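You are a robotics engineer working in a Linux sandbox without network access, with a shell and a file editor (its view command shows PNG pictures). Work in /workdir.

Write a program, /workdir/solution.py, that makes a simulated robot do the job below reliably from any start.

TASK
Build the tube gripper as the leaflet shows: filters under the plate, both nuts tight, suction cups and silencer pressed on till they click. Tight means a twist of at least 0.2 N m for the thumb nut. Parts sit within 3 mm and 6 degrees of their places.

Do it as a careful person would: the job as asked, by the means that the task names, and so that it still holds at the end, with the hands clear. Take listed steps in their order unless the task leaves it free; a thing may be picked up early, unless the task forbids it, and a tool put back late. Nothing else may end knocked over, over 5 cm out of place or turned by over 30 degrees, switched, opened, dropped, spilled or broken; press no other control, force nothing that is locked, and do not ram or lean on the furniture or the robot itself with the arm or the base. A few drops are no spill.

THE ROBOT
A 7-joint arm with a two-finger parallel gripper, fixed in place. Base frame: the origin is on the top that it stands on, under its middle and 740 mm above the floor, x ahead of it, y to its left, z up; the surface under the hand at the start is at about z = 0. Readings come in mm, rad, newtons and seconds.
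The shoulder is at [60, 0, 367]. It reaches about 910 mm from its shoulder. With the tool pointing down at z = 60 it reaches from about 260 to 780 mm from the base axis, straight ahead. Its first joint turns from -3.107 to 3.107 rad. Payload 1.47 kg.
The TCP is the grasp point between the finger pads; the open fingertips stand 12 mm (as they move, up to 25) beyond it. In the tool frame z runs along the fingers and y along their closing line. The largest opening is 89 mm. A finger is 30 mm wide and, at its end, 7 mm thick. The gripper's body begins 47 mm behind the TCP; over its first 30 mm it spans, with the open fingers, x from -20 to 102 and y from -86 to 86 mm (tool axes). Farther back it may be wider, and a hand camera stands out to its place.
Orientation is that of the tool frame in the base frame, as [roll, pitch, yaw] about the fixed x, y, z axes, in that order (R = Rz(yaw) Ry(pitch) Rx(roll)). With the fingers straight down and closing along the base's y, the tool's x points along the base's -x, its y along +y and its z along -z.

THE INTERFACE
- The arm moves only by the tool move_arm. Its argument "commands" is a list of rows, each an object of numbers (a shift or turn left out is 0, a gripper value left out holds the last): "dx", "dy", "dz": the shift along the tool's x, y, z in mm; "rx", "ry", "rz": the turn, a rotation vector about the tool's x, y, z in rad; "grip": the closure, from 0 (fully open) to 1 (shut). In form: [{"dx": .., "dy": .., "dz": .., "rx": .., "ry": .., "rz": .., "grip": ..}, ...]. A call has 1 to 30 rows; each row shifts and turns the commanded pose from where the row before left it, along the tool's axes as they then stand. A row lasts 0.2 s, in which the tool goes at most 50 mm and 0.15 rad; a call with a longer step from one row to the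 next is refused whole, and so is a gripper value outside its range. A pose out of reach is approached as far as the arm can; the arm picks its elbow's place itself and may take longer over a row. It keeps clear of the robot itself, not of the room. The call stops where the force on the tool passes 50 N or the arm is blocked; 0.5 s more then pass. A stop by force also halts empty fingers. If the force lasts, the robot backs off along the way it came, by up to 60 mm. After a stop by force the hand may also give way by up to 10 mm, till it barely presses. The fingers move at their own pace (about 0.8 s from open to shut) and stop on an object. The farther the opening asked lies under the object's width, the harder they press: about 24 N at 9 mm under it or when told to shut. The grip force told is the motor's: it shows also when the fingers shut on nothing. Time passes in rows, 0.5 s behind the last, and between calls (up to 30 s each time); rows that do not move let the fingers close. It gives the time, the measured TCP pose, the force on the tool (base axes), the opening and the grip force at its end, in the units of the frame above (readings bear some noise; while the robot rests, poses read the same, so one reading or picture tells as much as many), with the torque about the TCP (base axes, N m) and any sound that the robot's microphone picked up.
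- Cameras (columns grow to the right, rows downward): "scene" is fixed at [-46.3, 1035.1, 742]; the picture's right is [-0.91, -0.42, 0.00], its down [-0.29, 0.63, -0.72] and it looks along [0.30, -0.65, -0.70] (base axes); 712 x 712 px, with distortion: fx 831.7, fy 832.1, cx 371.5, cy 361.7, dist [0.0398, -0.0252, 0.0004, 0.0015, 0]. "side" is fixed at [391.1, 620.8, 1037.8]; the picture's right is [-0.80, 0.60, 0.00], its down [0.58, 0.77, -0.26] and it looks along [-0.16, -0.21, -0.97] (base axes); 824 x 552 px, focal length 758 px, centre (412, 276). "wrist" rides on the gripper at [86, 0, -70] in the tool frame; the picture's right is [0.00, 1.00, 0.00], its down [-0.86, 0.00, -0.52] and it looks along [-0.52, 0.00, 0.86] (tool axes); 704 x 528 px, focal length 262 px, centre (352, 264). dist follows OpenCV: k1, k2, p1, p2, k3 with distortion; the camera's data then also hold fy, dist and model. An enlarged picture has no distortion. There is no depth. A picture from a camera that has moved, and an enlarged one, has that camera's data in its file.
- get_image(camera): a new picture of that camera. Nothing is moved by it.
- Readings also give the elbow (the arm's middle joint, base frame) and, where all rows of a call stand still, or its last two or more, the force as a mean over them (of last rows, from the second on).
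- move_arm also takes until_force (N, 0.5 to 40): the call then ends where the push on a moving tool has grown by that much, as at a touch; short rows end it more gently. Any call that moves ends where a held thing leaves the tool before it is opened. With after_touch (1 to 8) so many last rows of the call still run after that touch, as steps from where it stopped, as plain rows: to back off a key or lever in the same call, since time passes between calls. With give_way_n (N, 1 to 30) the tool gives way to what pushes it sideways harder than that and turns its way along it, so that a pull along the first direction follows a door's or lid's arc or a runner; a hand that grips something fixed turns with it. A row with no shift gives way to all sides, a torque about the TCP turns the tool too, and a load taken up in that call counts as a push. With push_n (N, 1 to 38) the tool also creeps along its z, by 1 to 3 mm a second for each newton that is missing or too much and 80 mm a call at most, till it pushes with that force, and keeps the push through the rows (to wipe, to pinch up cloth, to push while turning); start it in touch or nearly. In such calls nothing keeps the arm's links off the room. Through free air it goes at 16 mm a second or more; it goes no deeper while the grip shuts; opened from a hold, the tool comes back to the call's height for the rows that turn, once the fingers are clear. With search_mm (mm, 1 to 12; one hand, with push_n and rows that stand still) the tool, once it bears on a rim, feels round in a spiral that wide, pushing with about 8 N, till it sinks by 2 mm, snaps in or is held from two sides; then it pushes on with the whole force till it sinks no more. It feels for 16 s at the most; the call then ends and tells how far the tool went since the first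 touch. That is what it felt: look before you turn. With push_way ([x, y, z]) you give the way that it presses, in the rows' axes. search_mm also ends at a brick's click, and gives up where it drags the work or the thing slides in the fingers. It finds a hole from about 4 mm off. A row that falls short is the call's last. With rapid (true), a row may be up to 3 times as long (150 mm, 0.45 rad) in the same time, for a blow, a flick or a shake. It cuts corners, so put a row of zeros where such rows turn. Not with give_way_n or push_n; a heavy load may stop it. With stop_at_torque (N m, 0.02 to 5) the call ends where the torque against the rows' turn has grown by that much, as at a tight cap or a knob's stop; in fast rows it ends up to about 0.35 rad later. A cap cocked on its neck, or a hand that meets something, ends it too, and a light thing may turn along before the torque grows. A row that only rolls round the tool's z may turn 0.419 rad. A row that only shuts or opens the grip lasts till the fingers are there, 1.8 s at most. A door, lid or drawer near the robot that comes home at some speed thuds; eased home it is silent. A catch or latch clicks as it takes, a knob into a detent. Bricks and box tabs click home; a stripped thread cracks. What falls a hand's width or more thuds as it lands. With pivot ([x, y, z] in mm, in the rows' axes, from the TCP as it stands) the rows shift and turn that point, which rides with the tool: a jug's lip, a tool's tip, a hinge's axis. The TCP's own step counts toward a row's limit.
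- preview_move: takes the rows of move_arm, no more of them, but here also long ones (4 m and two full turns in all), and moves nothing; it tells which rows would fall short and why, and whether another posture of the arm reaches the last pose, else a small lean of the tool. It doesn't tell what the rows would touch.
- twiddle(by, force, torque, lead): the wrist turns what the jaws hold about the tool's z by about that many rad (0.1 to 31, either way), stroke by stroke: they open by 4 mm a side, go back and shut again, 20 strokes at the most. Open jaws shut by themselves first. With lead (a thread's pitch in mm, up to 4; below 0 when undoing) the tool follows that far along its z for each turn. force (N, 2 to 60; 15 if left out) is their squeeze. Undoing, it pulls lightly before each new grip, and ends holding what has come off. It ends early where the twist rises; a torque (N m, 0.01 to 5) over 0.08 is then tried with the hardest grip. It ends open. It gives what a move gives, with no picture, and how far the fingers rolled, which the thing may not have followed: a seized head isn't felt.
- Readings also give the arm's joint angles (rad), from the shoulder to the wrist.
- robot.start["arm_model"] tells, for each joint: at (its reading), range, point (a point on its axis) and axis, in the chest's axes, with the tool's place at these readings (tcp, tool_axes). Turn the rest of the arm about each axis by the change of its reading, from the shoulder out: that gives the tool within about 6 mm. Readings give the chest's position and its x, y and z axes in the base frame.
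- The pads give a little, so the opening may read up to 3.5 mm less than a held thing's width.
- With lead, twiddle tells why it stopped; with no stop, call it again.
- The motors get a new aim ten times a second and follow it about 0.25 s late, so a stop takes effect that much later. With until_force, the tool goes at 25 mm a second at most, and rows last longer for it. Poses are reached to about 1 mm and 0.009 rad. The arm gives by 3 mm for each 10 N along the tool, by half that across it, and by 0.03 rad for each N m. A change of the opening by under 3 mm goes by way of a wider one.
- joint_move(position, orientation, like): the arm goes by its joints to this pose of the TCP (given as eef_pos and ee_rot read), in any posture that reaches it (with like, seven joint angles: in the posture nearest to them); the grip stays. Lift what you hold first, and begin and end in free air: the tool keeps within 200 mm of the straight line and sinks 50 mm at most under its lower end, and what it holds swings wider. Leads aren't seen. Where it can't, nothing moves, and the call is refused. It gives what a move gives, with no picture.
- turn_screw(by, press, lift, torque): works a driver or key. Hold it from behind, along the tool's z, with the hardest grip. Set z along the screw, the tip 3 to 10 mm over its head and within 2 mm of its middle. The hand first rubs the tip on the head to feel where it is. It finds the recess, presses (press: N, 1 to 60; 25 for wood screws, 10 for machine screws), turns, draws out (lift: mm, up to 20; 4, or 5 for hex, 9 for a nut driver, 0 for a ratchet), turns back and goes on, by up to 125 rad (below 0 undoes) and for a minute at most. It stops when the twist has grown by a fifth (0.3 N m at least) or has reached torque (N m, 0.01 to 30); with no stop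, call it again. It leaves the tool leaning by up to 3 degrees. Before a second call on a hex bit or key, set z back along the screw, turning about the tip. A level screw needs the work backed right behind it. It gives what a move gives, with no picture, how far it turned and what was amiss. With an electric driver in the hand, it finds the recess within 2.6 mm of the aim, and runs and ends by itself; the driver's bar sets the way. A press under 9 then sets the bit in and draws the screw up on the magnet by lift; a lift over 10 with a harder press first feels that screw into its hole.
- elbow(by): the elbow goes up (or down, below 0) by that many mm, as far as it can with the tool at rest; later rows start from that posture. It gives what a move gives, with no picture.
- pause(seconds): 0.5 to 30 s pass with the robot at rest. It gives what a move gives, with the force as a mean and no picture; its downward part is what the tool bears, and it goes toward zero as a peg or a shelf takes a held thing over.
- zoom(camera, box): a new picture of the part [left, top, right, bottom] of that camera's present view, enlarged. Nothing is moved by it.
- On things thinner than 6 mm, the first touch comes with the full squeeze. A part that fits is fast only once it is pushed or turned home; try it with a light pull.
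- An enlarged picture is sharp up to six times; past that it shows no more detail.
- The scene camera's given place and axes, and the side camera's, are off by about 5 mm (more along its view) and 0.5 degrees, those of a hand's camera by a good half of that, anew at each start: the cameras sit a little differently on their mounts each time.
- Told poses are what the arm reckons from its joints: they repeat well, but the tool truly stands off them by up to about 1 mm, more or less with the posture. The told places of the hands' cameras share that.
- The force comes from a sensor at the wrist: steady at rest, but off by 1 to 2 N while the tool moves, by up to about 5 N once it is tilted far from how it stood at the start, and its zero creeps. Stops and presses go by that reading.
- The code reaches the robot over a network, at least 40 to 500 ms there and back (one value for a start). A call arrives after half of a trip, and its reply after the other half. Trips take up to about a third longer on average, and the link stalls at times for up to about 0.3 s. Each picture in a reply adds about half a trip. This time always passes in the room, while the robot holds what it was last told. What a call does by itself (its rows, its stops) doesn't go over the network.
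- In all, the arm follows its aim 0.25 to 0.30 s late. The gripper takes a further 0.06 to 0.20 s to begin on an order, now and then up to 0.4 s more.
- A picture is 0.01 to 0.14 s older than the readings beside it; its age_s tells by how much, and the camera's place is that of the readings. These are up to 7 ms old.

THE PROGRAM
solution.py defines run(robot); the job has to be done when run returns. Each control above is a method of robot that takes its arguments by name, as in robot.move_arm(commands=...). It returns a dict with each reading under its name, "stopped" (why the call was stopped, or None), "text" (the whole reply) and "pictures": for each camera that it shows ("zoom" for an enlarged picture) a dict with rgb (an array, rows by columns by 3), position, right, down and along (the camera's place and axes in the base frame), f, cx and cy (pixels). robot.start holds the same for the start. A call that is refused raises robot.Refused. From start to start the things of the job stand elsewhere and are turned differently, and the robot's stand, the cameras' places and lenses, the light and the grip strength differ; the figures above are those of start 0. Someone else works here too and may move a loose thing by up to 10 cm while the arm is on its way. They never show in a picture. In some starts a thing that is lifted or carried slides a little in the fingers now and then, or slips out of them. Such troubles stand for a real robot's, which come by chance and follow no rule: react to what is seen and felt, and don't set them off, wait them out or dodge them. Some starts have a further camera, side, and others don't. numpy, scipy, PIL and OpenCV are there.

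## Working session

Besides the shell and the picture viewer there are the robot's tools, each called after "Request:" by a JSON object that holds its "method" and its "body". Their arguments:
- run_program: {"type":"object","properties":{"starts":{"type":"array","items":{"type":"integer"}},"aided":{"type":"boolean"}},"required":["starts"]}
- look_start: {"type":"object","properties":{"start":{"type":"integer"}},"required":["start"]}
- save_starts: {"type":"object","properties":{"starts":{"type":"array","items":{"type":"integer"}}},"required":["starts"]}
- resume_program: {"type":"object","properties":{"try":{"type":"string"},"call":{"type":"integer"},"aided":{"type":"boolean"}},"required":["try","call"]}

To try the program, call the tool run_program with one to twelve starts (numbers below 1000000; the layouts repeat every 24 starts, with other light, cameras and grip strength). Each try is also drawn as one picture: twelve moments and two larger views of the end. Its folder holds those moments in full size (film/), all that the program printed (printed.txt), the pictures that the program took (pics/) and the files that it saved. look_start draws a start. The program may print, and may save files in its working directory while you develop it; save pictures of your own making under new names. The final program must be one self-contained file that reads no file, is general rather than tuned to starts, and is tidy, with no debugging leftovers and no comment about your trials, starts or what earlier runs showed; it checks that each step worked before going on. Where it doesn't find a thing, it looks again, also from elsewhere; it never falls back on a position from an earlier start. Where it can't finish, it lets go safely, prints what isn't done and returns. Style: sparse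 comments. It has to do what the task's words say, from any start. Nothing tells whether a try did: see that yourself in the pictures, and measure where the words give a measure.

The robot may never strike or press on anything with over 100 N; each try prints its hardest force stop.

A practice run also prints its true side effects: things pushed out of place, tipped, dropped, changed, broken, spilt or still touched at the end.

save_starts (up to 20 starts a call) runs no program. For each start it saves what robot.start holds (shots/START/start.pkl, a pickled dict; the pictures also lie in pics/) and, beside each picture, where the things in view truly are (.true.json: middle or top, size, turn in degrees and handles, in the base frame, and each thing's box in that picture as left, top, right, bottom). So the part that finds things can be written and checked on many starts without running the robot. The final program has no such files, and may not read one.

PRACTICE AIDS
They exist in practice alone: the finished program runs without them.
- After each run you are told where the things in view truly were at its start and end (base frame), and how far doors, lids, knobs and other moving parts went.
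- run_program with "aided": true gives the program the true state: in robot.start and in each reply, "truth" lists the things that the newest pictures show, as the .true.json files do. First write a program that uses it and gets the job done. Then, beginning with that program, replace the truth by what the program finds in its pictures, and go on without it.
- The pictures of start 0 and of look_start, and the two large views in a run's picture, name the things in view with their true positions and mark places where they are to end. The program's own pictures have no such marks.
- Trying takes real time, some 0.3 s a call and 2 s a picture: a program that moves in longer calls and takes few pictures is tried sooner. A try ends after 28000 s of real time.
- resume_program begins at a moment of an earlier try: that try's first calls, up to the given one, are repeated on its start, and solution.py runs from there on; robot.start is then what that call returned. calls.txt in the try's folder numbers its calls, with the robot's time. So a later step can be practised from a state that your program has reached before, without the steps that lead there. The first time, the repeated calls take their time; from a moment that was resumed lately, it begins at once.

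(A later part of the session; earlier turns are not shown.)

```bash
cd /workdir; cat src/10_basics.py src/20_robot.py
```

```text
"""Builds the tube gripper: filters, cup plate, thumb nuts, suction cups, silencer. Lengths in mm."""
from contextlib import suppress
from copy import copy
from dataclasses import dataclass
from functools import cached_property, lru_cache
from itertools import chain

import cv2
import numpy as np
from scipy.optimize import least_squares
from scipy.spatial.transform import Rotation

X, Y, Z = np.eye(3)


class Trouble(Exception):
    """A step did not work out."""


class Blocked(Trouble):
    """A step cannot be planned."""


# ---------------------------------------------------------------- poses and solids

def pose(place=(0, 0, 0), axes=np.eye(3)):
    T = np.eye(4)
    T[:3, :3], T[:3, 3] = axes, place
    return T


def turn(vector):
    return Rotation.from_rotvec(vector).as_matrix()


def turn_of(axes):
    return Rotation.from_matrix(axes).as_rotvec()


def put(T, points):
    """Points moved by a pose, or by each of a stack of poses."""
    points = np.asarray(points, float)
    shift = T[..., None, :3, 3] if points.ndim > 1 else T[..., :3, 3]
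    return points @ np.swapaxes(T[..., :3, :3], -1, -2) + shift


def shifted(T, by):
    return pose(T[:3, 3] + by, T[:3, :3])


def nudged(T, steps):
    """Pose T shifted and turned about its origin by each step [x, y, z, rx, ry, rz]."""
    out = np.zeros(steps.shape[:-1] + (4, 4))
    out[..., :3, :3] = turn(steps[..., 3:]) @ T[:3, :3]
    out[..., :3, 3] = T[:3, 3] + steps[..., :3]
    out[..., 3, 3] = 1
    return out


def unit(v):
    return v / (np.linalg.norm(v, axis=-1, keepdims=True) + 1e-12)


def dot(a, b):
    return (a * b).sum(-1)


def angle_between(a, b):
    return np.arccos(np.clip(dot(unit(a), unit(b)), -1, 1))


def swing(a, b):
    """The least turn that takes direction a to direction b."""
    across = np.cross(a, b)
    if np.linalg.norm(across) < 1e-9:
        across = np.cross(a, X if abs(a[0]) < 0.9 else Y)
    return turn(unit(across) * angle_between(a, b))


def grid(*axes):
    return np.stack(np.meshgrid(*axes, indexing='ij'), -1).reshape(-1, len(axes)).astype(float)


def span(a, b, step):
    return np.linspace(a, b, int(np.ceil(abs(b - a) / step)) + 1)


def ring(radius, z, count, x=0, y=0):
    a = np.arange(count) * 2 * np.pi / count
    return np.column_stack([x + radius * np.cos(a), y + radius * np.sin(a), np.full(count, z)])


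def patch(x0, x1, y0, y1, z, step=6):
    return grid(span(x0, x1, step), span(y0, y1, step), [z])


def circle(radius, z, count, x=0, y=0, facing=1):
    """An edge on a level face, as its points, their normals within the face, and the way the face looks."""
    return ring(radius, z, count, x, y), ring(1, 0, count), facing * Z


def line(a, b, count):
    return np.linspace(a, b, count), np.tile(unit(np.cross(Z, np.subtract(b, a))), (count, 1)), Z


@dataclass
class Solid:
    """A box, or with round set a cylinder along its z."""
    frame: np.ndarray
    half: np.ndarray
    round: bool = False
    colour: str = ''

    def moved(self, T):
        return Solid(T @ self.frame, self.half, self.round, self.colour)

    def local(self, points):
        return (points - self.frame[:3, 3]) @ self.frame[:3, :3]

    def distance(self, points):
        q = np.abs(self.local(points))
        if self.round:
            sides = [np.hypot(q[..., 0], q[..., 1]) - self.half[0], q[..., 2] - self.half[2]]
        else:
            sides = [q[..., k] - self.half[k] for k in range(3)]
        return np.sqrt(sum(np.maximum(s, 0) ** 2 for s in sides)) + np.minimum(np.maximum.reduce(sides), 0)

    def crossed(self, eye, points):
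        """Whether the lines from the eye to the points pass through the bounding box."""
        a = self.local(eye)
        way = self.local(points) - a + 1e-9
        near, far = (-np.sign(way) * self.half - a) / way, (np.sign(way) * self.half - a) / way
        return np.maximum(near.max(-1), 0) < np.minimum(far.min(-1), 1)

    def skin(self, step):
        if self.round:
            return put(self.frame, np.vstack([ring(self.half[0], z, 16) for z in span(-self.half[2], self.half[2], step)]))
        points = grid(*[span(-h, h, step) for h in self.half])
        return put(self.frame, points[(np.abs(points) > self.half - 1e-6).any(1)])


def box(x0, x1, y0, y1, z0, z1, colour=''):
    low, high = np.array([x0, y0, z0], float), np.array([x1, y1, z1], float)
    return Solid(pose((low + high) / 2), np.abs(high - low) / 2, False, colour)


def rod(x, y, radius, z0, z1, colour=''):
    return Solid(pose([x, y, (z0 + z1) / 2]), np.array([radius, radius, (z1 - z0) / 2]), True, colour)


def moved(solids, T):
    return [s.moved(T) for s in solids]


def hidden(solids, eye, points):
    out = np.zeros(points.shape[:-1], bool)
    for solid in solids:
        out |= solid.crossed(eye, points)
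    return out


def gaps(solids, points, most=30.0):
    """Each point's distance from the nearest solid, up to most."""
    flat = points.reshape(-1, 3)
    out = np.full(len(flat), most, float)
    columns = np.ascontiguousarray(flat.T)
    low, high = columns.min(1), columns.max(1)
    for solid in solids:
        middle, size = solid.frame[:3, 3], np.abs(solid.frame[:3, :3]) @ solid.half + most
        if (middle + size < low).any() or (middle - size > high).any():
            continue
        near = np.flatnonzero(np.all([np.abs(c - m) < s for c, m, s in zip(columns, middle, size)], 0))
        out[near] = np.minimum(out[near], solid.distance(flat[near]))
    return out.reshape(points.shape[:-1])


def cheapest(prior, penalty, batch=40):
    """The index and cost of the least prior + penalty; penalties are worked out only where needed."""
    order = np.argsort(prior)[:np.isfinite(prior).sum()]
    best, least = None, np.inf
    for chunk in np.split(order, range(batch, len(order), batch)):
        if not len(chunk) or prior[chunk[0]] >= least:
            break
        cost = prior[chunk] + penalty(chunk)
        if cost.min() < least:
            best, least = chunk[cost.argmin()], cost.min()
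    return best, least


# ---------------------------------------------------------------- the robot

SHOULDER = np.array([60.0, 0, 367])
UPPER_ARM, UPPER_ARM_BEND, FOREARM, FOREARM_BEND = 297.7, 0.1773, 351.2, 0.2225
CAMERA = pose([86, 0, -70], np.array([[0, 1, 0], [-0.8575, 0, -0.5145], [-0.5145, 0, 0.8575]]).T)
WIDEST = 88.8
STAND_OFF = 45
MAST = np.array([-103.0, 184])
STAND = [box(-140, 133, -127, 218, 62, 101, 'dark'), rod(0, 0, 118, 0, 62, 'dark'), rod(60, 0, 68, 100, 440),
         box(-55, 0, -40, 40, 100, 165), rod(*MAST, 45, 100, 1200, 'dark')]
DOWN = np.diag([1.0, -1, -1])


def tip_depth(opening):
    """How far the fingertips stand beyond the TCP."""
    return np.sqrt(57 ** 2 - ((opening - 17) / 2) ** 2) - 32.4


def finger_solids(opening):
    h, t = opening / 2, tip_depth(opening)
    return [box(x0, x1, side * y0, side * y1, z0, z1, 'dark') for side in (-1, 1) for x0, x1, y0, y1, z0, z1 in (
        (-16, 16, h, h + 7.5, t - 40, t), (-8.5, 8.5, h + 7.5, h + 14.5, t - 40, t - 6.5))]


def body_solids(opening):
    h, t = opening / 2, tip_depth(opening)
    links = [box(x0, x1, side * y0, side * y1, z0, z1, 'dark') for side in (-1, 1) for x0, x1, y0, y1, z0, z1 in (
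        (-14.5, 14.5, h + 2, h + 17.5, t - 53, t - 40), (-9, 9, h + 2, h + 50, t - 85, t - 53))]
    return links + [box(-21, 29, -52, 52, -80, -48), box(-37, 37, -52, 52, -155, -80),
                    box(-56, -33, -25, 25, -120, -82), box(-48, 48, -48, 48, -290, -155)]


@lru_cache(None)
def hand_skin(opening):
    """Points on the hand, and the extra room that each one wants."""
    camera = [box(74, 109, -13, 13, -100, -66), box(36, 74, -6, 6, -130, -95)]
    fine = np.vstack([s.skin(5) for s in finger_solids(opening)])
    fine = fine[(fine[:, 2] > tip_depth(opening) - 12) | (np.arange(len(fine)) % 3 == 0)]
    coarse = np.vstack([s.skin(14 if s.frame[2, 3] > -90 else 30) for s in body_solids(opening) + camera])
    return np.vstack([fine, coarse]), np.r_[np.zeros(len(fine)), np.clip(-coarse[:, 2] / 12, 2, 10)]


def bearing(place):
    return np.arctan2(place[..., 1], place[..., 0] - SHOULDER[0])


def reach_of(place):
    return np.hypot(place[..., 1], place[..., 0] - SHOULDER[0])


def turned(a, b, about):
    return np.arctan2(dot(np.cross(a, b), about), dot(a, b))


def posture(tools):
    """The joint angles that reach each pose with the elbow up, and their cost (infinite out of reach)."""
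    along = tools[..., :3, 2]
    flange = tools[..., :3, 3] - 247 * along - SHOULDER
    offset = unit(np.cross(along, np.cross(Z, flange)))
    for _ in range(8):
        wrist = flange - 76 * offset
        stretch = np.linalg.norm(wrist, axis=-1, keepdims=True)
        side = unit(np.cross(Z, wrist))
        rise = np.arccos(np.clip((UPPER_ARM ** 2 + stretch ** 2 - FOREARM ** 2) / (2 * UPPER_ARM * stretch), -1, 1))
        elbow = UPPER_ARM * (np.cos(rise) * unit(wrist) + np.sin(rise) * np.cross(unit(wrist), side))
        forearm = unit(wrist - elbow)
        forearm = np.cos(FOREARM_BEND) * forearm + np.sin(FOREARM_BEND) * np.cross(side, forearm)
        hinge = unit(np.cross(forearm, along))
        hinge *= np.where(dot(hinge, side) < 0, -1, 1)[..., None]
        offset = unit(offset + np.cross(along, hinge))
    lift = turned(Z, elbow, side) - UPPER_ARM_BEND
    joints = np.stack([np.arctan2(wrist[..., 1], wrist[..., 0]), lift, 0 * lift,
                       (turned(Z, forearm, side) - lift) % (2 * np.pi), turned(side, hinge, forearm),
                       turned(forearm, along, hinge), turned(offset, tools[..., :3, 0], along)], -1)
    fold, twist, bend, roll = joints[..., 3], np.abs(joints[..., 4]), joints[..., 5], np.abs(joints[..., 6])
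    stretch, reach = stretch[..., 0], np.hypot(wrist[..., 0], wrist[..., 1])
    cost = (np.maximum(roll - 2, 0) + 2 * np.maximum(twist - 0.6, 0) + 4 * np.maximum(0.35 - bend, 0)
            + np.maximum(stretch - 620, 0) / 15 + 5 * np.maximum(fold - 2.85, 0))
    able = (roll < 2.85) & (twist < 1.3) & (bend > 0.1) & (stretch < 644) & (fold < 3.05) & (reach > 110)
    return joints, np.where(able, cost, np.inf)


def arm_places(joints):
    """The tool's pose and points along the middle of the links, for each row of joint angles."""
    axes = [turn(np.outer(angles, axis)) for angles, axis in zip(joints.T, (Z, Y, Z, Y, Z, Y, Z))]
    upper = axes[0] @ axes[1] @ axes[2]
    elbow = SHOULDER + upper @ [52.5, 0, 293]
    wrist = elbow + upper @ axes[3] @ [-77.5, 0, 342.5]
    hand = upper @ axes[3] @ axes[4] @ axes[5]
    tools = np.tile(np.eye(4), (len(joints), 1, 1))
    tools[:, :3, :3], tools[:, :3, 3] = hand @ axes[6] @ turn(np.pi * Z), wrist + hand @ [-76, 0, 247]
    links = [(SHOULDER + elbow) / 2] + [elbow + k * (wrist - elbow) for k in np.linspace(0, 1, 6)]
    return tools, np.stack(links, 1)


def facing_down(places, spins, leans):
    """Tool poses whose x is spun from the outward direction, and that lean outward."""
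    out = turn(np.outer(bearing(places) + 0 * spins, Z))
    tools = np.tile(np.eye(4), (len(spins), 1, 1))
    tools[:, :3, :3], tools[:, :3, 3] = out @ turn(np.outer(-leans, Y)) @ turn(np.outer(spins, Z)) @ DOWN, places
    return tools


class Arm:
    def __init__(self, robot):
        self.robot, self.clicks = robot, 0
        self.note(robot.start)

    def note(self, reply):
        self.tool = pose(reply['eef_pos'], Rotation.from_euler('xyz', reply['ee_rot']).as_matrix())
        self.opening, self.joints = reply['gripper_width'], np.array(reply['joint angles'])
        self.clicks += any(word in str(reply.get('heard')) for word in ('snap', 'click'))
        self.reply = reply
        return reply

    def check(self):
        if self.reply['stopped']:
            raise Trouble('the arm was stopped: ' + self.reply['stopped'])

    def rows(self, way, step):
        rows, last = [], self.tool
        for tool in way:
            shift, spin = tool[:3, 3] - last[:3, 3], turn_of(last[:3, :3].T @ tool[:3, :3])
            count = int(np.ceil(max(np.linalg.norm(shift) / step, np.linalg.norm(spin) / 0.145, 1)))
            for k in range(count):
                axes = last[:3, :3] @ turn(spin * k / count)
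                rows.append(dict(zip(('dx', 'dy', 'dz', 'rx', 'ry', 'rz'), (np.r_[shift @ axes, spin] / count).tolist())))
            last = tool
        return rows

    def move(self, rows, **options):
        return self.note(self.robot.move_arm(commands=rows, **options))

    def follow(self, way, step=48, opening=None):
        """Goes through the poses, comes to rest, and then sets the fingers."""
        rows = self.rows(way, step) + [{} if opening is None else {'grip': 1 - opening / WIDEST}]
        for k in range(0, len(rows), 30):
            self.move(rows[k:k + 30])
            self.check()

    def settle(self, tool):
        for _ in range(3):
            off = np.linalg.norm(tool[:3, 3] - self.tool[:3, 3])
            if off < 0.5 and np.linalg.norm(turn_of(tool[:3, :3].T @ self.tool[:3, :3])) < 0.005:
                return
            self.follow([tool], 20)
        if np.linalg.norm(tool[:3, 3] - self.tool[:3, 3]) > 3:
            raise Trouble('a pose is out of reach')

    def feel(self, tool, force, step=5):
        """Goes toward the pose till it touches; whether it did."""
        distance = np.linalg.norm(tool[:3, 3] - self.tool[:3, 3])
        return bool(self.move(self.rows([tool], max(step, distance / 28))[:30], until_force=force)['stopped'])

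    def open(self, opening):
        self.move([{'grip': 1 - opening / WIDEST}])

    def sweep(self, start, goal, tool=None):
        """Goes straight by the joints, in halves where one move would bulge, sink or be refused."""
        halfway = (start + goal) / 2
        first, middle, last = arm_places(np.array([start, halfway, goal]))[0]
        bulge, short = (middle - (first + last) / 2)[:3, 3], np.abs(goal - start).max() < 0.2
        tool = last if tool is None else tool
        if short or np.linalg.norm(bulge) < 140 and bulge[2] > -30:
            try:
                orientation = Rotation.from_matrix(tool[:3, :3]).as_euler('xyz')
                self.note(self.robot.joint_move(position=tool[:3, 3].tolist(), orientation=orientation.tolist(), like=goal.tolist()))
                return self.check()
            except self.robot.Refused:
                if short:
                    return self.follow([tool])
        self.sweep(start, halfway)
        self.sweep(halfway, goal, tool)
```

```bash
cd /workdir; cat src/60_job.py
```

```text
# ---------------------------------------------------------------- what is where

RESTS = [(3, 0, 0), (4.5, 0, 4), (6, 0.25, 4), (20, 1.15, 4), (21, 1.15, 11), (23, 1.57, 5), (25, 1.75, 6)]  # price, tilt, drop


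class Bench:
    def __init__(self):
        self.station, self.fixed, self.done, self.loose = pose(), STAND, [], []

    def locate(self, pictures, anew):
        """Finds the station with the leaflet and the parcels behind it."""
        def match(marks, reach, turns, place):
            yaw = turn_of(self.station[:3, :3])[2]
            return best_match(pictures, marks, reach, yaw + turns, put(self.station, place))[0]

        if anew:
            self.station = best_match(pictures, STATION_MARKS, 750, np.arange(0, 2 * np.pi, 0.075), cell=8)[0]
        self.station = match(STATION_MARKS, 45, np.linspace(-0.08, 0.08, 9), [0, 0, 0])
        self.backdrop = STAND + moved(LEAFLET, match(LEAFLET_MARKS, 100, np.linspace(-0.3, 0.3, 21), [0, -320, 0]))
        for x in (-430, 430):
            self.backdrop += moved(PARCEL, match(PARCEL_MARKS, 40, np.linspace(-0.12, 0.12, 7), [x, -318, 0]))

    def home(self, seat):
        return self.station @ pose(seat.place)

    def seat_poses(self, seat):
        return spun(shifted(self.home(seat), seat.slack * Z), seat.shape.spins)

    def solids(self, but=None):
        mounted = [s for seat in self.done if seat is not but for s in moved(seat.shape.solids, self.home(seat))]
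        lying = [s for part in self.loose if part is not but for s in part.solids]
        return self.backdrop + moved(FIXTURES + ROOM, self.station) + mounted + lying

    def space(self, but=None, give=0):
        return Space(self.solids(but), give)

    def wanted(self, colour):
        """The shapes of that colour that are not all mounted yet."""
        return [shape for shape in SHAPES if shape.colour == colour and any(s.shape is shape and s not in self.done for s in SEATS)]

    def is_gone(self, part, pictures):
        points = put(part.T, part.shape.spots[0][0])
        for picture in pictures:
            seen = picture.sees(points, self.solids(part))
            if seen.mean() > 0.7 and picture.read(picture.colours[part.shape.colour], points[seen]).mean() < 0.12:
                return True
        return False

    def update(self, pictures, middle, reach):
        """Brings the list of loose parts within reach of the middle up to date."""
        self.loose = [p for p in self.loose if self.wanted(p.shape.colour)
                      and (np.linalg.norm(p.place - middle) > reach or not self.is_gone(p, pictures))]
        if reach > 150 and PLATE not in [thing.shape for thing in self.done + self.loose]:
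            self.add(spot_plate(pictures, self.station, self.solids()))
        points = np.vstack([grid(np.arange(-600, 600, 3), np.arange(-250, 380, 3), [9, 17, 27]),
                            grid(np.arange(-117, 117, 3), np.arange(-27, 28, 3), [64, 78])])
        points = put(self.station, points)
        points = points[np.linalg.norm((points - middle)[:, :2], axis=1) < reach]
        for shapes in filter(None, map(self.wanted, ('bronze', 'blue', 'dark'))):
            for part in sorted(spot_rounds(pictures, shapes, points, self.solids()), key=lambda part: -part.quality):
                self.add(part)

    def add(self, part):
        twins = [p for p in self.loose if p.shape.colour == part.shape.colour and np.linalg.norm(p.place - part.place) < 16]
        if part.quality > 0.33 and not twins and gaps(self.solids(), part.place[None])[0] > 0:
            self.loose.append(part)

    def free_spots(self, part):
        """A few places on the mat with room to put the part down and to take it up again."""
        spots = put(self.station, grid(np.arange(-480, 481, 20), np.arange(-170, 261, 20), [0]))
        others = [s for s in self.solids(part) if s.frame[2, 3] > 0]
        room = gaps(others, spots + 3 * Z, 200) - part.shape.size
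        room = np.minimum(room, gaps(others, spots + 70 * Z, 200) - part.shape.size)
        cost = np.abs(reach_of(spots) - 520) / 100 - np.minimum(room, 110) / 25
        cost += 3 * np.maximum(bearing(spots) - 1.1, 0) + np.where(room > 20, np.linalg.norm(spots - part.place, axis=1) / 400, np.inf)
        chosen = []
        while len(chosen) < 3 and np.isfinite(cost).any():
            chosen.append(spots[cost.argmin()])
            cost[np.linalg.norm(spots - chosen[-1], axis=1) < 120] = np.inf
        return chosen

    def rests(self, part):
        """Ways to set the part down more upright than it is, each a price and poses; it falls the last bit."""
        spots, now = self.free_spots(part), angle_between(level(part)[:3, 2], Z)
        for price, tilt, drop in RESTS:
            if spots and tilt <= now:
                height = drop - (part.shape.skin @ turn(tilt * Y)[2]).min()
                spins = np.arange(16) * np.pi / 8 if tilt < 1 else grid([-1.57, 1.57], [-0.4, 0, 0.4]).sum(1)
                yield price, np.array([pose(spot + height * Z, turn((bearing(spot) + spin) * Z) @ turn(side * Y))
                                       for spot in spots for spin in spins for side in {tilt, -tilt}])

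    def plan(self, part, seat):
        """The tool's pose and opening to take the part, and where to put it first if it can't go straight to the seat."""
        for give in (0, 2.5)[:1 + (part.failures > 1)]:
            space, best, least = self.space(part, give), None, np.inf
            for price, goals in chain([(0, self.seat_poses(seat))], self.rests(part)):
                if least < price + 1:
                    break
                tool, opening, cost = space.grasp(part, goals)
                if cost + price < least:
                    best, least = (tool, opening, goals if price else None), cost + price
            if best:
                return best


# ---------------------------------------------------------------- the job

class Job:
    def __init__(self, robot):
        self.robot, self.arm, self.bench = robot, Arm(robot), Bench()
        self.held, self.mount, self.surveys, self.todo = None, np.zeros(6), 0, list(SEATS)
        self.mat = mat_colour(robot.start['pictures']['scene']['rgb'])
        self.lens = Picture(robot.start['pictures']['wrist'], self.mat).moved(np.linalg.inv(self.arm.tool))

    # moving and looking

    def travel(self, tool, opening=None):
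        arm = self.arm
        load = put(self.held.T, self.held.shape.skin) if self.held else np.zeros((0, 3))

        def route(give):
            return self.bench.space(give=give).route(arm.tool, arm.joints, tool, (arm.opening, opening or arm.opening), load)

        try:
            first, corners, second = route(0)
        except Blocked:
            arm.feel(shifted(arm.tool, np.clip(250 - arm.tool[2, 3], 1, 60) * Z), 6)
            first, corners, second = route(8)
        if opening and abs(opening - arm.opening) > 1 or not np.allclose(first, arm.tool):
            arm.follow([] if np.allclose(first, arm.tool) else [first], opening=opening)
        for k in range(1, len(corners)):
            arm.sweep(corners[k - 1], corners[k], second if k == len(corners) - 1 else None)
        if not np.allclose(second, tool):
            arm.follow([tool])

    def hand(self):
        return moved(finger_solids(self.arm.opening) + body_solids(self.arm.opening), self.arm.tool)

    def shoot(self, target=None, field=None):
        """A picture from the hand's camera; with field, enlarged to that many mm about the target."""
        if field is None:
            return Picture(self.robot.get_image(camera='wrist')['pictures']['wrist'], self.mat, self.hand(), self.mount)
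        lens, target = self.lens, put(np.linalg.inv(self.arm.tool), target)
        half = np.clip(field * lens.f[0] / np.linalg.norm(target - lens.eye) / lens.size[1], 1 / 6, 0.99) * lens.size / 2
        middle = np.clip(lens.project(target), half, lens.size - half)
        reply = self.robot.zoom(camera='wrist', box=np.round(np.r_[middle - half, middle + half]).astype(int).tolist())
        return Picture(reply['pictures']['zoom'], self.mat, self.hand(), self.mount)

    def views(self, target, count, distance, slant, field=None):
        pictures, rays = [], []
        for _ in range(count + 3):
            tool, ray = self.bench.space().viewpoint(target, distance, slant, rays, self.arm.joints)
            rays.append(ray)
            with suppress(Blocked):
                self.travel(tool, WIDEST)
                pictures.append(self.shoot(target, field))
            if len(pictures) == count:
                return pictures
        raise Blocked('no way to a place to look from')

    def wide_views(self, x, y=20):
        return self.views(put(self.bench.station, [x, y, 56]), 3, 330, 0.5)

    def get_bearings(self):
        """Finds the station, measures it and the camera's mount, and lists the loose parts."""
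        bench = self.bench
        pictures = [Picture(data, mat_colour(data['rgb']), self.hand()) for data in self.robot.start['pictures'].values()]
        for _ in range(3):
            bench.locate(pictures, anew=True)
            wide = self.wide_views(0)
            self.mat = np.median([mat_colour(p.rgb) for p in wide], 0)
            for picture in wide:
                picture.mat = self.mat
            bench.locate(wide, anew=False)
            station, mount, quality = calibrate(self.views(put(bench.station, [0, 10, 56]), 4, 220, 0.5, 220), bench.station)
            if quality > 0.35:
                break
            pictures += wide
        else:
            raise Trouble('the body was not found')
        self.mount = mount
        for picture in wide + [self.lens]:
            picture.remount(mount)
        wide += self.wide_views(330) + self.wide_views(-330)
        bench.locate(wide, anew=False)
        bench.station = station
        bench.update(wide, station[:3, 3], 800)

    def survey(self):
        self.surveys += 1
        y = (20, 140, -60)[self.surveys % 3]
        self.bench.update([p for x in (300, 0, -300) for p in self.wide_views(x, y)], self.bench.station[:3, 3], 800)

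    def look_round(self, place):
        self.bench.update(self.views(place * [1, 1, 0] + 40 * Z, 3, 280, 0.5), place, 220)

    def close_views(self, part):
        return self.views(part.place, 2, *((280, 0.5, 320) if part.shape is PLATE else (220, 0.68, 160)))

    def measure(self, part, pictures, shapes, solids):
        """Fits the part, which has one of the shapes, to close views; whether it is there."""
        big = part.shape is PLATE
        starts, spread = ([part.T], [7, 7, 7, 0.12, 0.12, 0.06]) if big else (attitudes(part.place), [5, 5, 4, 0.35, 0.35, 0.35])
        shape, T, quality = max(((shape, *fit(shape, pictures, starts, spread, solids)) for shape in shapes), key=lambda f: f[2])
        scores = [shows(p, shape, T, solids) for p in pictures]
        if quality < 0.3 or any(score is not None and score < 0.55 for score in scores):
            return False
        part.shape, part.quality, part.measured = shape, 1, True
        part.T = pose(T[:3, 3]) if not big and T[2, 2] > np.cos(0.07) else T
        return True

    def inspect(self, part):
        """Measures a loose part and notes its neighbours; whether it is there."""
        bench = self.bench
        pictures = self.close_views(part)
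        bench.loose = [p for p in bench.loose if p.measured or gaps(part.solids, p.place[None])[0] > 8 or p is part]
        there = self.measure(part, pictures, bench.wanted(part.shape.colour), bench.solids(part))
        bench.loose = [p for p in bench.loose if p is not part and not (there and gaps(part.solids, p.place[None])[0] < 4)]
        bench.loose += [part] * there
        bench.update(pictures, part.place, 85)
        return there

    def find(self, shape):
        """A loose part of that shape, freshly measured."""
        surveys, tried = 0, []
        while surveys < 3 and len(tried) < 15:
            likely = [p for p in self.bench.loose if p not in tried
                      and (p.shape is shape or p.shape.colour == shape.colour and not p.measured)]
            if not likely:
                surveys += 1
                self.survey()
                continue
            part = min(likely, key=lambda p: (p.shape is not shape, p.failures, -p.quality))
            tried.append(part)
            with suppress(Blocked):
                if not self.inspect(part):
                    if part.quality > 0.6:
                        self.look_round(part.place)
                elif part.shape is shape:
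                    return part
        raise Trouble(f'no {shape.name} was found')

    # handling parts

    def holds(self, shape):
        return abs(self.arm.opening - 2 * shape.radius) < 2.5

    def pick(self, part, tool, opening):
        arm, bench, name = self.arm, self.bench, part.shape.name
        before = shifted(tool, -STAND_OFF * tool[:3, 2])
        self.travel(before, opening)
        arm.settle(before)
        seen = shows(self.shoot(part.place, 3 * part.shape.size), part.shape, part.T, bench.solids(part), 2.2)
        if seen is not None and seen < 0.55:
            raise Trouble(f'the {name} has moved')
        arm.feel(tool, 4)
        if np.linalg.norm(arm.tool[:3, 3] - tool[:3, 3]) > 2.5:
            raise Trouble('the fingers touched something')
        arm.open(0)
        if not self.holds(part.shape):
            raise Trouble(f'the {name} was missed')
        T = np.linalg.inv(arm.tool) @ part.T
        if arm.feel(before, 12):
            if self.holds(part.shape):
                arm.feel(tool, 4)
            raise Trouble(f'the {name} did not come along')
        bench.loose.remove(part)
        self.held = Part(part.shape, squared(part.shape, shifted(T, -T[1, 3] * Y)), failures=part.failures)

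    def check_hold(self):
        """Measures how the part sits in the fingers."""
        held, back = self.held, np.linalg.inv(self.arm.tool)
        if not self.holds(held.shape):
            raise Trouble(f'the {held.shape.name} has slipped')
        picture = self.shoot(put(self.arm.tool, held.place), 3.2 * held.shape.size).moved(back)
        held.T = squared(held.shape, fit_held(held.shape, picture, held.T, moved(self.bench.solids(), back)))

    def choose(self, goals, stay):
        """The tool's pose at the best of the goals, and the opening to let go there; stay favours near ones."""
        tools = goals @ np.linalg.inv(self.held.T)
        turns = Rotation.from_matrix(tools[:, :3, :3] @ self.arm.tool[:3, :3].T).magnitude()
        shifts = np.linalg.norm(tools[:, :3, 3] - self.arm.tool[:3, 3], axis=1) / 100
        for give in (0, 3, 12):
            tool, opening, _ = self.bench.space(give=give).best_pose(tools, Z, self.held.shape, stay * (turns + shifts))
            if tool is not None:
                return tool, opening
        raise Blocked(f'the {self.held.shape.name} cannot be put down as it is held')

    def hover(self, goals, height):
        """Brings the held part over the best of the goals and measures it there; gives what choose gives."""
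        tool, opening = self.choose(goals, 0.05)
        for _ in range(3):
            self.travel(shifted(tool, height * Z))
            self.check_hold()
            tool, opening = self.choose(goals, 2)
            if Rotation.from_matrix(tool[:3, :3] @ self.arm.tool[:3, :3].T).magnitude() < 0.3:
                return tool, opening
        raise Trouble(f'the {self.held.shape.name} keeps turning in the fingers')

    def let_go(self, opening):
        self.arm.open(opening)
        self.held = None
        self.arm.follow([shifted(self.arm.tool, STAND_OFF * Z)], 25)

    def put_down(self, tool, opening):
        self.arm.settle(shifted(tool, 20 * Z))
        self.arm.feel(shifted(tool, -12 * Z), 4, 2.5)
        self.bench.loose.append(Part(self.held.shape, self.arm.tool @ self.held.T, failures=self.held.failures))
        self.let_go(opening)

    def fetch(self, seat):
        """Takes up a part for the seat; whether it is held fit to go there, or was only put down in a better way."""
        part = self.find(seat.shape)
        part.failures += 1
        plan = self.bench.plan(part, seat)
        if plan is None:
            raise Blocked(f'the {part.shape.name} cannot be gripped where it is')
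        tool, opening, rests = plan
        self.pick(part, tool, opening)
        if rests is not None:
            self.put_down(*self.hover(rests, 35))
        return rests is None

    def insert(self, seat):
        """Feels the held part onto its mate, presses it home and lets go."""
        arm, lead = self.arm, seat.entry - seat.slack

        def is_home():
            short = put(arm.tool, self.held.place)[2] - self.bench.home(seat)[2, 3]
            return short < seat.slack + 2 and (arm.clicks > clicks or not seat.clicks)

        for _ in range(3):
            tool, opening = self.hover(self.bench.seat_poses(seat), max(lead + 16, 60 * (seat.shape is SILENCER)))
            arm.settle(shifted(tool, (lead + 4) * Z))
            clicks = arm.clicks
            arm.feel(shifted(tool, -(seat.slack + 4) * Z), seat.force, 2)
            if not is_home() and self.holds(seat.shape):
                arm.move([{}] * 10, push_n=seat.force + 6, search_mm=3, push_way=(-Z @ arm.tool[:3, :3]).tolist())
            if is_home():
                return self.let_go(opening)
            arm.feel(shifted(arm.tool, (lead + 16) * Z), 25)
        raise Trouble(f'the {seat.shape.name} did not go home')

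    def stroke(self, tool, step, torque):
        """One stroke on a nut, in rows of step; whether the twist rose to that torque."""
        arm = self.arm
        arm.settle(tool)
        arm.open(0)
        if not self.holds(NUT):
            raise Trouble('the thumb nut is not on its stud')
        stop = arm.move([{'dz': 0.5}] + [{'rz': step}] * round(STROKE / step), stop_at_torque=torque)['stopped']
        arm.open(42)
        return 'torque' in (stop or '')

    def tighten(self, seat):
        """Runs the nut down its stud and turns it tight; the last tries allow for fingers that slip early."""
        place = put(self.bench.home(seat), [0, 0, tip_depth(2 * NUT.radius) - 3])
        tool = facing_down(place, np.array([STROKE / 2]), np.zeros(1))[0]
        self.travel(shifted(tool, STAND_OFF * Z), 42)
        if self.arm.feel(tool, 6):
            raise Trouble('the fingers touched something')
        snug = any(self.stroke(tool, 0.4, 0.1) for _ in range(20))
        tight = snug and any(self.stroke(tool, 0.1, torque) for torque in (0.32, 0.32, 0.28, 0.24))
        self.arm.follow([shifted(self.arm.tool, STAND_OFF * Z)], 25)
        return tight

    def verify(self, seat, pictures):
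        """Whether the part sits in its place; if it has left its mate, it counts as loose again."""
        bench, shape, home = self.bench, seat.shape, self.bench.home(seat)
        part, solids = Part(shape, home), bench.solids(seat)

        def is_shown(pictures):
            scores = [shows(p, shape, home, solids, 1.8) for p in pictures]
            return min([score for score in scores if score is not None], default=0) > 0.8

        if is_shown(pictures):
            return True
        pictures = self.close_views(part)
        if is_shown(pictures):
            return True
        there = self.measure(part, pictures, [shape], solids)
        off, tilt = part.place - home[:3, 3], angle_between(level(part)[:3, 2], Z)
        if there and np.linalg.norm(off) < 2.5 and tilt < 0.1:
            return True
        if not (there and shape is NUT and np.linalg.norm(off[:2]) < 2.5 and tilt < 0.15):
            bench.done.remove(seat)
            bench.loose += [part] * there
        return False

    def recover(self):
        """Gets the hand empty and clear after something went wrong, and looks at what lies about."""
        arm, held = self.arm, self.held
        if held and arm.opening > 4:
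            rests = self.bench.rests(Part(held.shape, arm.tool @ held.T))
            tool, opening = self.choose(np.vstack([goals for _, goals in rests]), 0.5)
            self.travel(shifted(tool, 35 * Z))
            self.put_down(tool, opening)
        else:
            self.held = None
            arm.open(min(max(arm.opening, 28) + 8, WIDEST))
            arm.feel(shifted(arm.tool, -STAND_OFF * arm.tool[:3, 2]), 15)
        with suppress(Blocked):
            self.look_round(arm.tool[:3, 3])

    def fill(self, seat):
        bench, upset = self.bench, False
        for _ in range(12):
            try:
                if upset:
                    self.recover()
                    upset = False
                if seat not in bench.done:
                    if not self.fetch(seat):
                        continue
                    self.insert(seat)
                    bench.done.append(seat)
                tight = seat.shape is not NUT or self.tighten(seat)
                if self.verify(seat, [self.shoot(bench.home(seat)[:3, 3], 4 * seat.shape.size)]) and tight:
                    return
                raise Trouble(f'the {seat.shape.name} does not sit right')
            except (Trouble, self.robot.Refused) as trouble:
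                print(f'Trying again: {trouble}.')
                upset = True
        raise Trouble(f'the {seat.shape.name} could not be fitted')

    def build(self):
        self.get_bearings()
        for _ in range(3):
            while self.todo:
                self.fill(self.todo[0])
                del self.todo[0]
            pictures = self.views(put(self.bench.station, [0, 10, 75]), 2, 240, 0.5, 280)
            self.todo = [seat for seat in SEATS if seat.shape not in (FILTER, PLATE) and not self.verify(seat, pictures)]
            if not self.todo:
                return

    def leave(self):
        """Ends with the hand empty and well clear of the work."""
        if self.held:
            self.recover()
        self.arm.feel(shifted(self.arm.tool, 40 * Z), 10)


def run(robot):
    job = Job(robot)
    for step in (job.build, job.leave):
        try:
            step()
        except (Trouble, robot.Refused) as trouble:
            print(f'Stopped: {trouble}.')
    print('Not done: ' + ', '.join(seat.shape.name for seat in job.todo) if job.todo else 'The tube gripper is built.')
```

```bash
cd /workdir; cat src/30_bench.py src/57_plan.py
```

```text
# ---------------------------------------------------------------- the kit

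BODY_TOP = 54
BOARD = box(-361, -161, -97, 63, 0, 6, 'white')
REST = box(169, 387, -121, -33, 0, 6, 'dark')
FIXTURES = [
    box(-117, 117, -28, 28, 32, BODY_TOP, 'white'), rod(0, 0, 31, 8, 32), box(-75, 75, -55, 55, 0, 8, 'dark'),
    rod(-100, 0, 4, BODY_TOP, 84), rod(100, 0, 4, BODY_TOP, 84),
    box(-85, -35, 28, 70, 20, 32), rod(-60, 56, 7.5, 32, 44, 'blue'),
    BOARD, *[rod(x, y, 3, 6, 12) for x in (-317, -261, -206) for y in (33, -17, -68)], rod(-261, -68, 7, 6, 19),
    REST, box(198, 208, -115, -39, 6, 18, 'dark'), box(348, 358, -115, -39, 6, 18, 'dark')]
ROOM = [box(-2000, 2000, -2000, 2000, -100, 0), box(-900, -670, -900, 900, 0, 900), box(-900, 900, -700, -440, 0, 900)]
LEAFLET = [box(-210, 210, -90, 0, 0, 297, 'white').moved(pose([0, 97, 0], turn(0.44 * X)))]
PARCEL = [box(-175, 175, -97, 97, 0, 70, 'bronze')]


class Round:
    """A part that is round about its z, with its middle at the origin.

    Each of its grips, best first, is a height on its axis and how far the fingertips reach beyond that point.
    """
    spins, shifts = np.arange(24) * np.pi / 12, (0, -5, 5, -9, 9, -12, 12)

    def __init__(self, name, colour, circles, stack, grips, faces, spots=(), rolls=(0,)):
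        self.name, self.colour, self.grips, self.rolls = name, colour, grips, rolls
        self.circles = np.array(circles, float)
        self.solids = [rod(0, 0, r, z0, z1, colour) for r, z0, z1 in stack]
        self.height, self.radius = 2 * stack[-1][2], max(r for r, _, _ in stack)
        self.size = np.hypot(self.radius, self.height / 2)
        wide = self.circles[self.circles[:, 1] > self.radius - 0.3, 0]
        self.flanks = wide if len(wide) > 2 else span(wide[0] + 1.5, wide[1] - 1.5, 3.5)
        core = [ring(0.8 * r, z, 6) for z, r in circles]
        self.spots = [(np.vstack(core), np.zeros(3), 1)] + [(ring(r, z, 12), np.sign(z) * Z, sign) for z, r, sign in spots]
        self.lines = [circle(r, z, 24, facing=np.sign(z)) for z, r in faces]
        self.skin = np.vstack([ring(r, z, 12) for r, z0, z1 in stack for z in (z0, z1)])

    def outline(self, T, eye):
        """Points on the outline as the eye sees it, their outward normals, and which of them count."""
        middle, axis = T[:, None, :3, 3], T[:, None, :3, 2]
        sight = unit(middle - eye)
        across = unit(np.cross(axis, sight))
        plane = ring(1, 0, 36)
        normals = plane[:, :1] * across + plane[:, 1:2] * np.cross(sight, across)
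        rise = dot(normals, axis)[..., None]
        furthest = (rise * self.circles[:, 0] + np.sqrt(np.maximum(1 - rise ** 2, 0)) * self.circles[:, 1]).argmax(-1)
        z, r = self.circles[furthest, :1], self.circles[furthest, 1:]
        points = [middle + z * axis + r * unit(normals - rise * axis)]
        points += [middle + self.flanks[:, None] * axis + side * self.radius * across for side in (-1, 1)]
        normals = [normals] + [np.broadcast_to(side * across, points[1].shape) for side in (-1, 1)]
        points = np.concatenate(points, 1)
        return points, np.concatenate(normals, 1), np.ones(points.shape[:2], bool)


class Plate:
    """The cup plate, with the middle of its slab at the origin."""
    name, colour, height, radius, size = 'cup plate', 'white', 14, 28, 120
    grips = [(0, 4.5), (0, 2.5), (0, 0.5)]
    spins, rolls, shifts = np.array([0, np.pi]), (0, -0.08, 0.08, -0.16, 0.16), (0, -12, 12, -24, 24)
    half = np.array([117, 28, 7.0])
    nipples = grid([-50, 0, 50], [-17, 17], [7])

    def __init__(self):
        self.solids = [Solid(pose(), self.half, colour='white')]
        self.solids += [rod(x, y, r, z, z + h) for x, y, z in self.nipples for r, h in ((8, 5), (3.3, 14))]
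        self.spots = [(patch(-110, 110, -22, 22, 7, 15), Z, 1), (np.vstack([ring(2, 7, 4, x) for x in (-100, 100)]), Z, -1)]
        self.lines = [circle(4.6, 7, 20, x) for x in (-100, 100)] + [circle(1.5, 21, 8, x, y) for x, y, _ in self.nipples]
        self.skin = self.solids[0].skin(14)
        self.edges = []
        for k, along in ((0, 1), (1, 0)):
            for side, level in grid([-1, 1], [-1, 1]):
                for step in span(4 - self.half[along], self.half[along] - 4, 6 if k == 0 else 10):
                    out, way = side * np.eye(3)[k], np.eye(3)[along]
                    self.edges.append((out * self.half + level * Z * self.half + step * way, out, level * Z, way))
        self.edges = np.moveaxis(np.array(self.edges), 1, 0)

    def outline(self, T, eye):
        points = put(T, self.edges[0])
        wall, lid, way = (v @ np.swapaxes(T[:, :3, :3], 1, 2) for v in self.edges[1:])
        normals = unit(np.cross(way, points - eye))
        normals *= np.sign(dot(normals, wall + lid))[..., None]
        return points, normals, (dot(wall, eye - points) > 0) != (dot(lid, eye - points) > 0)


FILTER = Round('filter', 'bronze', [(-11, 6.7), (-9.8, 7.9), (9.8, 7.9), (11, 6.7)], [(8, -11, 11)],
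               grips=[(5.5, 6.5), (5.5, 4.5), (5.5, 2), (8, 1.5)], faces=[(-11, 6.7), (11, 6.7)], rolls=(0, np.pi))
NUT = Round('thumb nut', 'dark', [(-2.5, 13.65), (7, 13.65), (7.5, 13.1)], [(8.6, -7.5, -2.5), (13.8, -2.5, 7.5)],
            grips=[(2.5, 6), (2.5, 4), (2.5, 2.5), (2.5, 0.5)], faces=[(7.5, 13.1), (7.5, 6.55), (7.5, 4.3)],
            spots=[(7.5, 5.4, -1), (7.5, 8, 1), (-7.5, 7.5, -1)])
CUP = Round('suction cup', 'blue', [(-12.5, 7.55), (-1, 10.9), (4.5, 11), (11.5, 11.1), (12.5, 11.05)],
            [(7.5, -12.5, -3), (11, -3, 12.5)],
            grips=[(4, 7.5), (4, 5), (4, 2.5), (6.5, 2), (0, 3)], faces=[(12.5, 11.05), (8.2, 1.95)])
SILENCER = Round('silencer', 'dark', [(-21, 2.5), (-11, 7), (-10, 7.75), (20, 7.8), (21, 7)], [(3.5, -21, -11), (8, -11, 21)],
                 grips=[(10, 11), (10, 6), (3, 5), (3, 2.5)], faces=[(21, 7)])
PLATE = Plate()
SHAPES = [FILTER, PLATE, NUT, CUP, SILENCER]
BODY_LINES = [
    *[line([-112, y, BODY_TOP], [112, y, BODY_TOP], 36) for y in (-28, 28)],
    *[line([x, -24, BODY_TOP], [x, 24, BODY_TOP], 12) for x in (-117, 117)],
    *[circle(8.7, BODY_TOP, 32, x) for x in (-50, 0, 50)], circle(7.5, 44, 16, -60, 56), circle(5.7, 44, 16, -60, 56)]


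@dataclass(eq=False)
class Seat:
    """Where a part goes. It meets its mate entry above that place, and may be let go up to slack above it."""
    shape: object
    place: tuple
    entry: float
    slack: float
    force: float
    clicks: bool = False


SEATS = [*[Seat(FILTER, (x, 0, 51), 14, 8, 4) for x in (-50, 0, 50)],
         Seat(PLATE, (0, 0, 61), 30, 0, 10),
         *[Seat(NUT, (x, 0, 75.5), 16, 9, 4) for x in (-100, 100)],
         *[Seat(CUP, (x, y, 86), 8.5, 0, 10, True) for y in (-17, 17) for x in (-50, 0, 50)],
         Seat(SILENCER, (-60, 56, 55), 10, 0, 15, True)]
STROKE = 2.8


# ---------------------------------------------------------------- planning

def spun(T, spins):
    return nudged(T, np.outer(spins, np.r_[0, 0, 0, T[:3, 2]]))


def displaced(tools, by):
    out = tools.copy()
    out[..., :3, 3] += by
    return out


def between(a, b, step):
    """Poses along the straight way from a to b."""
    whole = np.r_[b[:3, 3] - a[:3, 3], turn_of(b[:3, :3] @ a[:3, :3].T)]
    return nudged(a, np.outer(np.linspace(0, 1, int(np.linalg.norm(whole[:3]) / step) + 2), whole))


def risk(room):
    return np.where(room > 1, 2.5 * np.exp(-np.abs(room) / 3), np.inf)


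class Space:
    """The things that the arm has to keep clear of; with give, the hand may come that much too near."""

    def __init__(self, solids, give=0):
        self.solids, self.give = solids, give
        tops = [s.frame[2, 3] + np.abs(s.frame[2, :3]) @ s.half for s in solids]
        self.floors = [s for s, top in zip(solids, tops) if top < 8.5]
        self.walls = [s for s, top in zip(solids, tops) if top >= 8.5]
        self.tall = [s for s, top in zip(solids, tops) if top > 200 and s.distance(SHOULDER) > 0]

    def room(self, tools, opening, load=np.zeros((0, 3)), solids=None):
        """The least free room round the hand and its load at each of the tool's poses."""
        points, extra = hand_skin(round(opening))
        points, extra = np.vstack([points, load]), np.r_[extra, np.zeros(len(load))]
        return (gaps(self.solids if solids is None else solids, put(tools, points), 32) - extra).min(-1) + self.give

    def arm_room(self, joints):
        return gaps(self.tall, arm_places(joints)[1], 110).min(-1) - 70

    def approach_cost(self, tools, way, opening, shut):
        """The cost of coming to each pose against its way with the fingers open, and of shutting them there."""
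        joints, cost = posture(tools)
        checks = [(0, shut, self.floors, 0.3), (0, opening, self.walls, 1), (0, shut, self.walls, 0.1)]
        checks += [(back, opening, self.walls, 0.3) for back in (12, 28, STAND_OFF)]
        joints_before, cost_before = posture(displaced(tools, STAND_OFF * way))
        cost += cost_before / 2
        for back, width, solids, weight in checks:
            able = np.isfinite(cost)
            if able.any():
                cost[able] += weight * risk(self.room(displaced(tools, back * way)[able], width, solids=solids))
        return cost + risk(np.minimum(self.arm_room(joints), self.arm_room(joints_before)) / 3)

    def route(self, start, joints, goal, openings, load):
        """A free way: straight to a first pose, by the joints to a second, and straight on to the goal."""
        def stops(tool):
            inward = unit((SHOULDER - tool[:3, 3]) * [1, 1, 0])
            tools = np.array([shifted(tool, up * Z + pull * inward) for up, pull in grid([0, 35, 80, 140, 230], [0, 70, -70])])
            angles, cost = posture(tools)
            cost += risk(self.arm_room(angles) + self.give)
            return tools, angles, 30 * cost + np.linalg.norm(tools[:, :3, 3] - tool[:3, 3], axis=1)

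        @lru_cache(None)
        def leg_is_free(end, k):
            tools = between((start, goal)[end], (firsts, seconds)[end][k], 15)
            room = self.room(tools, openings[end], load)
            return room.min() > min(room[0] - 1, 8) and self.room(tools[-1], max(openings), load) > 20

        def path(choice):
            i, j, high = choices[choice]
            ends = np.array([first_joints[i] + drift, second_joints[j]])
            middle = np.array([[ends[:, 0].mean(), -0.1, 0, 2.0, 0, 1.24, ends[:, 6].mean()]])
            return np.vstack([ends[:1], middle[:high], ends[1:]])

        def penalty(chunk):
            i, j, _ = choices[chunk[0]]
            if not (leg_is_free(0, i) and leg_is_free(1, j)):
                return np.inf
            corners = path(chunk[0])
            angles = np.vstack([np.linspace(a, b, int(np.abs(b - a).max() / 0.06) + 2) for a, b in zip(corners, corners[1:])])
            room = self.arm_room(angles)
            free = room.min() > min(5, room[0] - 5, room[-1] - 5) and self.room(arm_places(angles)[0], openings[1], load).min() > 17
            return 0 if free else np.inf

        (firsts, first_joints, first_cost), (seconds, second_joints, second_cost) = stops(start), stops(goal)
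        first_cost[0], drift = 0, joints - first_joints[0]
        choices = grid(range(len(firsts)), range(len(seconds)), [0, 1]).astype(int)
        best, _ = cheapest(first_cost[choices[:, 0]] + second_cost[choices[:, 1]] + 350 * choices[:, 2], penalty, 1)
        if best is None:
            raise Blocked('no free way for the arm')
        return firsts[choices[best, 0]], path(best), seconds[choices[best, 1]]

    def viewpoint(self, target, distance, slant, others, joints):
        """A pose that looks at the target from another side than the other rays, and its own ray."""
        spin, lean, off, far = grid(np.linspace(-2.6, 2.6, 13), [-0.3, 0, 0.3, 0.55], [0.3, 0.52, 0.72], [1, 1.25, 1.55]).T
        tools = facing_down(target, spin, lean)
        rays = np.einsum('nij,nj->ni', tools[:, :3, :3], np.column_stack([-np.sin(off), 0 * off, np.cos(off)]))
        eyes = target - distance * far[:, None] * rays
        tools[:, :3, 3] = eyes - tools[:, :3, :3] @ CAMERA[:3, 3]
        angles, cost = posture(tools)
        cost += np.abs(lean) + 2 * (far - 1) + 2 * np.abs(angle_between(rays, -Z) - slant) + 0.15 * np.abs(angles - joints).max(1)
        cost += (distance > 240) * 3 * (off - 0.3) + sum(4 * np.maximum(1.0 - angle_between(rays, ray), 0) for ray in others)
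        cost += 10 * np.maximum(-0.75 - angles[:, 1], 0) + np.maximum(230 - reach_of(tools[:, :3, 3]), 0) / 10
        cost += 5 * np.maximum(np.abs(angles[:, 0] - bearing(target)) - 0.7, 0)
        marks = target + grid([-8, 8], [-8, 8], [0, 6])
        blinds = [s for s in self.walls if s.distance(marks).min() > 1]

        def penalty(chunk):
            free = (self.room(tools[chunk], WIDEST) > 21) & (self.arm_room(angles[chunk]) > 10)
            return np.where(free, 6 * hidden(blinds, eyes[chunk, None], np.tile(marks, (len(chunk), 1, 1))).mean(1), np.inf)

        best, _ = cheapest(cost, penalty)
        if best is None:
            raise Blocked('no free place to look from')
        return tools[best], rays[best]

    def best_pose(self, tools, ways, shape, extra=0):
        """Of the tool's poses about a part the one that is best to come to, the opening for it, and the cost."""
        ways, width, best = np.broadcast_to(ways, (len(tools), 3)), 2 * shape.radius, (None, None, np.inf)
        prior = posture(tools)[1] + lean_cost(tools) + extra
        for margin, price in ((14, 0), (7, 0.5)):
            index, cost = cheapest(np.where(prior + price < best[2], lean_cost(tools) + extra + price, np.inf),
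                                   lambda k: self.approach_cost(tools[k], ways[k], width + margin, width), 12)
            if cost < best[2]:
                best = tools[index], width + margin, cost
        return best

    def least_cost(self, tools, width, extra):
        """For each row of poses a quick lower bound on what best_pose finds."""
        tips = grid([-16, 16], [-width / 2 - 7, width / 2 + 7], [tip_depth(width)])
        cost = np.where(put(tools, tips)[..., 2].min(-1) + self.give > 1, lean_cost(tools) + extra, np.inf)
        cost[np.isfinite(cost)] += posture(tools[np.isfinite(cost)])[1]
        return cost.min(1)

    def grasp(self, part, goals):
        """The best way to take the part so that it can be put at one of the goals: tool pose, opening and cost."""
        grips, prices = ways_to_hold(part.shape)
        spin, roll = grid(part.shape.spins, part.shape.rolls).T
        picks = spun(level(part), spin) @ nudged(pose(), np.outer(roll, np.r_[0, 0, 0, X])) @ grips[:, None]
        puts, askew = goals @ grips[:, None], 12 * np.abs(np.sin(roll))
        least = [self.least_cost(tools, 2 * part.shape.radius, extra) for tools, extra in ((picks, askew), (puts, 0))]
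        found = {}

        def penalty(chunk):
            k = chunk[0]
            found[k] = self.best_pose(picks[k], -picks[k, :, :3, 2], part.shape, self.snag(part, picks[k]) + askew)
            if found[k][0] is None:
                return np.inf
            return found[k][2] - least[0][k] + self.best_pose(puts[k], Z, part.shape)[2] - least[1][k]

        best, cost = cheapest(prices + least[0] + least[1], penalty, 1)
        return (None, None, cost) if best is None else (*found[best][:2], cost)

    def snag(self, part, tools):
        """The cost of what the part would brush against as each tool draws it out."""
        skin = put(part.T, part.shape.skin)
        room = gaps(self.walls, skin - tools[:, None, None, :3, 2] * np.array([8, 18, 30, 45])[:, None, None]).min((1, 2))
        return np.clip(-room, 0, 6) ** 2 / 2


def lean_cost(tools):
    lean = angle_between(tools[..., :3, 2], -Z)
    return np.where(lean < 1.1, lean ** 2 + lean ** 6, np.inf)


def level(part):
    """The part's pose; a round one's spun about its axis so that its y lies level."""
    if part.shape is PLATE:
        return part.T
    axis = part.T[:3, 2] * (-1 if part.shape is FILTER and part.T[2, 2] < 0 else 1)
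    across = unit(np.cross(Z + 1e-6 * X, axis))
    return pose(part.place, np.column_stack([np.cross(across, axis), across, axis]))


def squared(shape, T):
    """A pose in the tool's frame, turned as the flat pads turn what they hold."""
    axis = unit(T[:3, 2] * [1, 0, 1])
    if shape is FILTER and axis[2] > 0:
        axis = -axis
    return pose(T[:3, 3], np.column_stack([np.cross(-Y, axis), -Y, axis]))


@lru_cache(None)
def ways_to_hold(shape):
    """The tool's poses in the shape's frame, and how much worse each one holds than the best."""
    lean, rank, shift = grid(np.radians(np.arange(-160, 161, 10)), range(len(shape.grips)), shape.shifts).T
    height, depth = np.array(shape.grips)[rank.astype(int)].T
    grips = displaced(nudged(pose(axes=DOWN), np.outer(lean, np.r_[0, 0, 0, Y])), np.outer(height, Z))
    grips[:, :3, 3] += grips[:, :3, 2] * (depth - tip_depth(2 * shape.radius))[:, None]
    grips[:, :3, 3] += shift[:, None] * (X if shape is PLATE else grips[:, :3, 0])
    return grips, 0.6 * np.abs(lean) + 0.4 * rank * (1 + rank / 4) + np.abs(shift / shape.shifts[4]) ** 1.5
```

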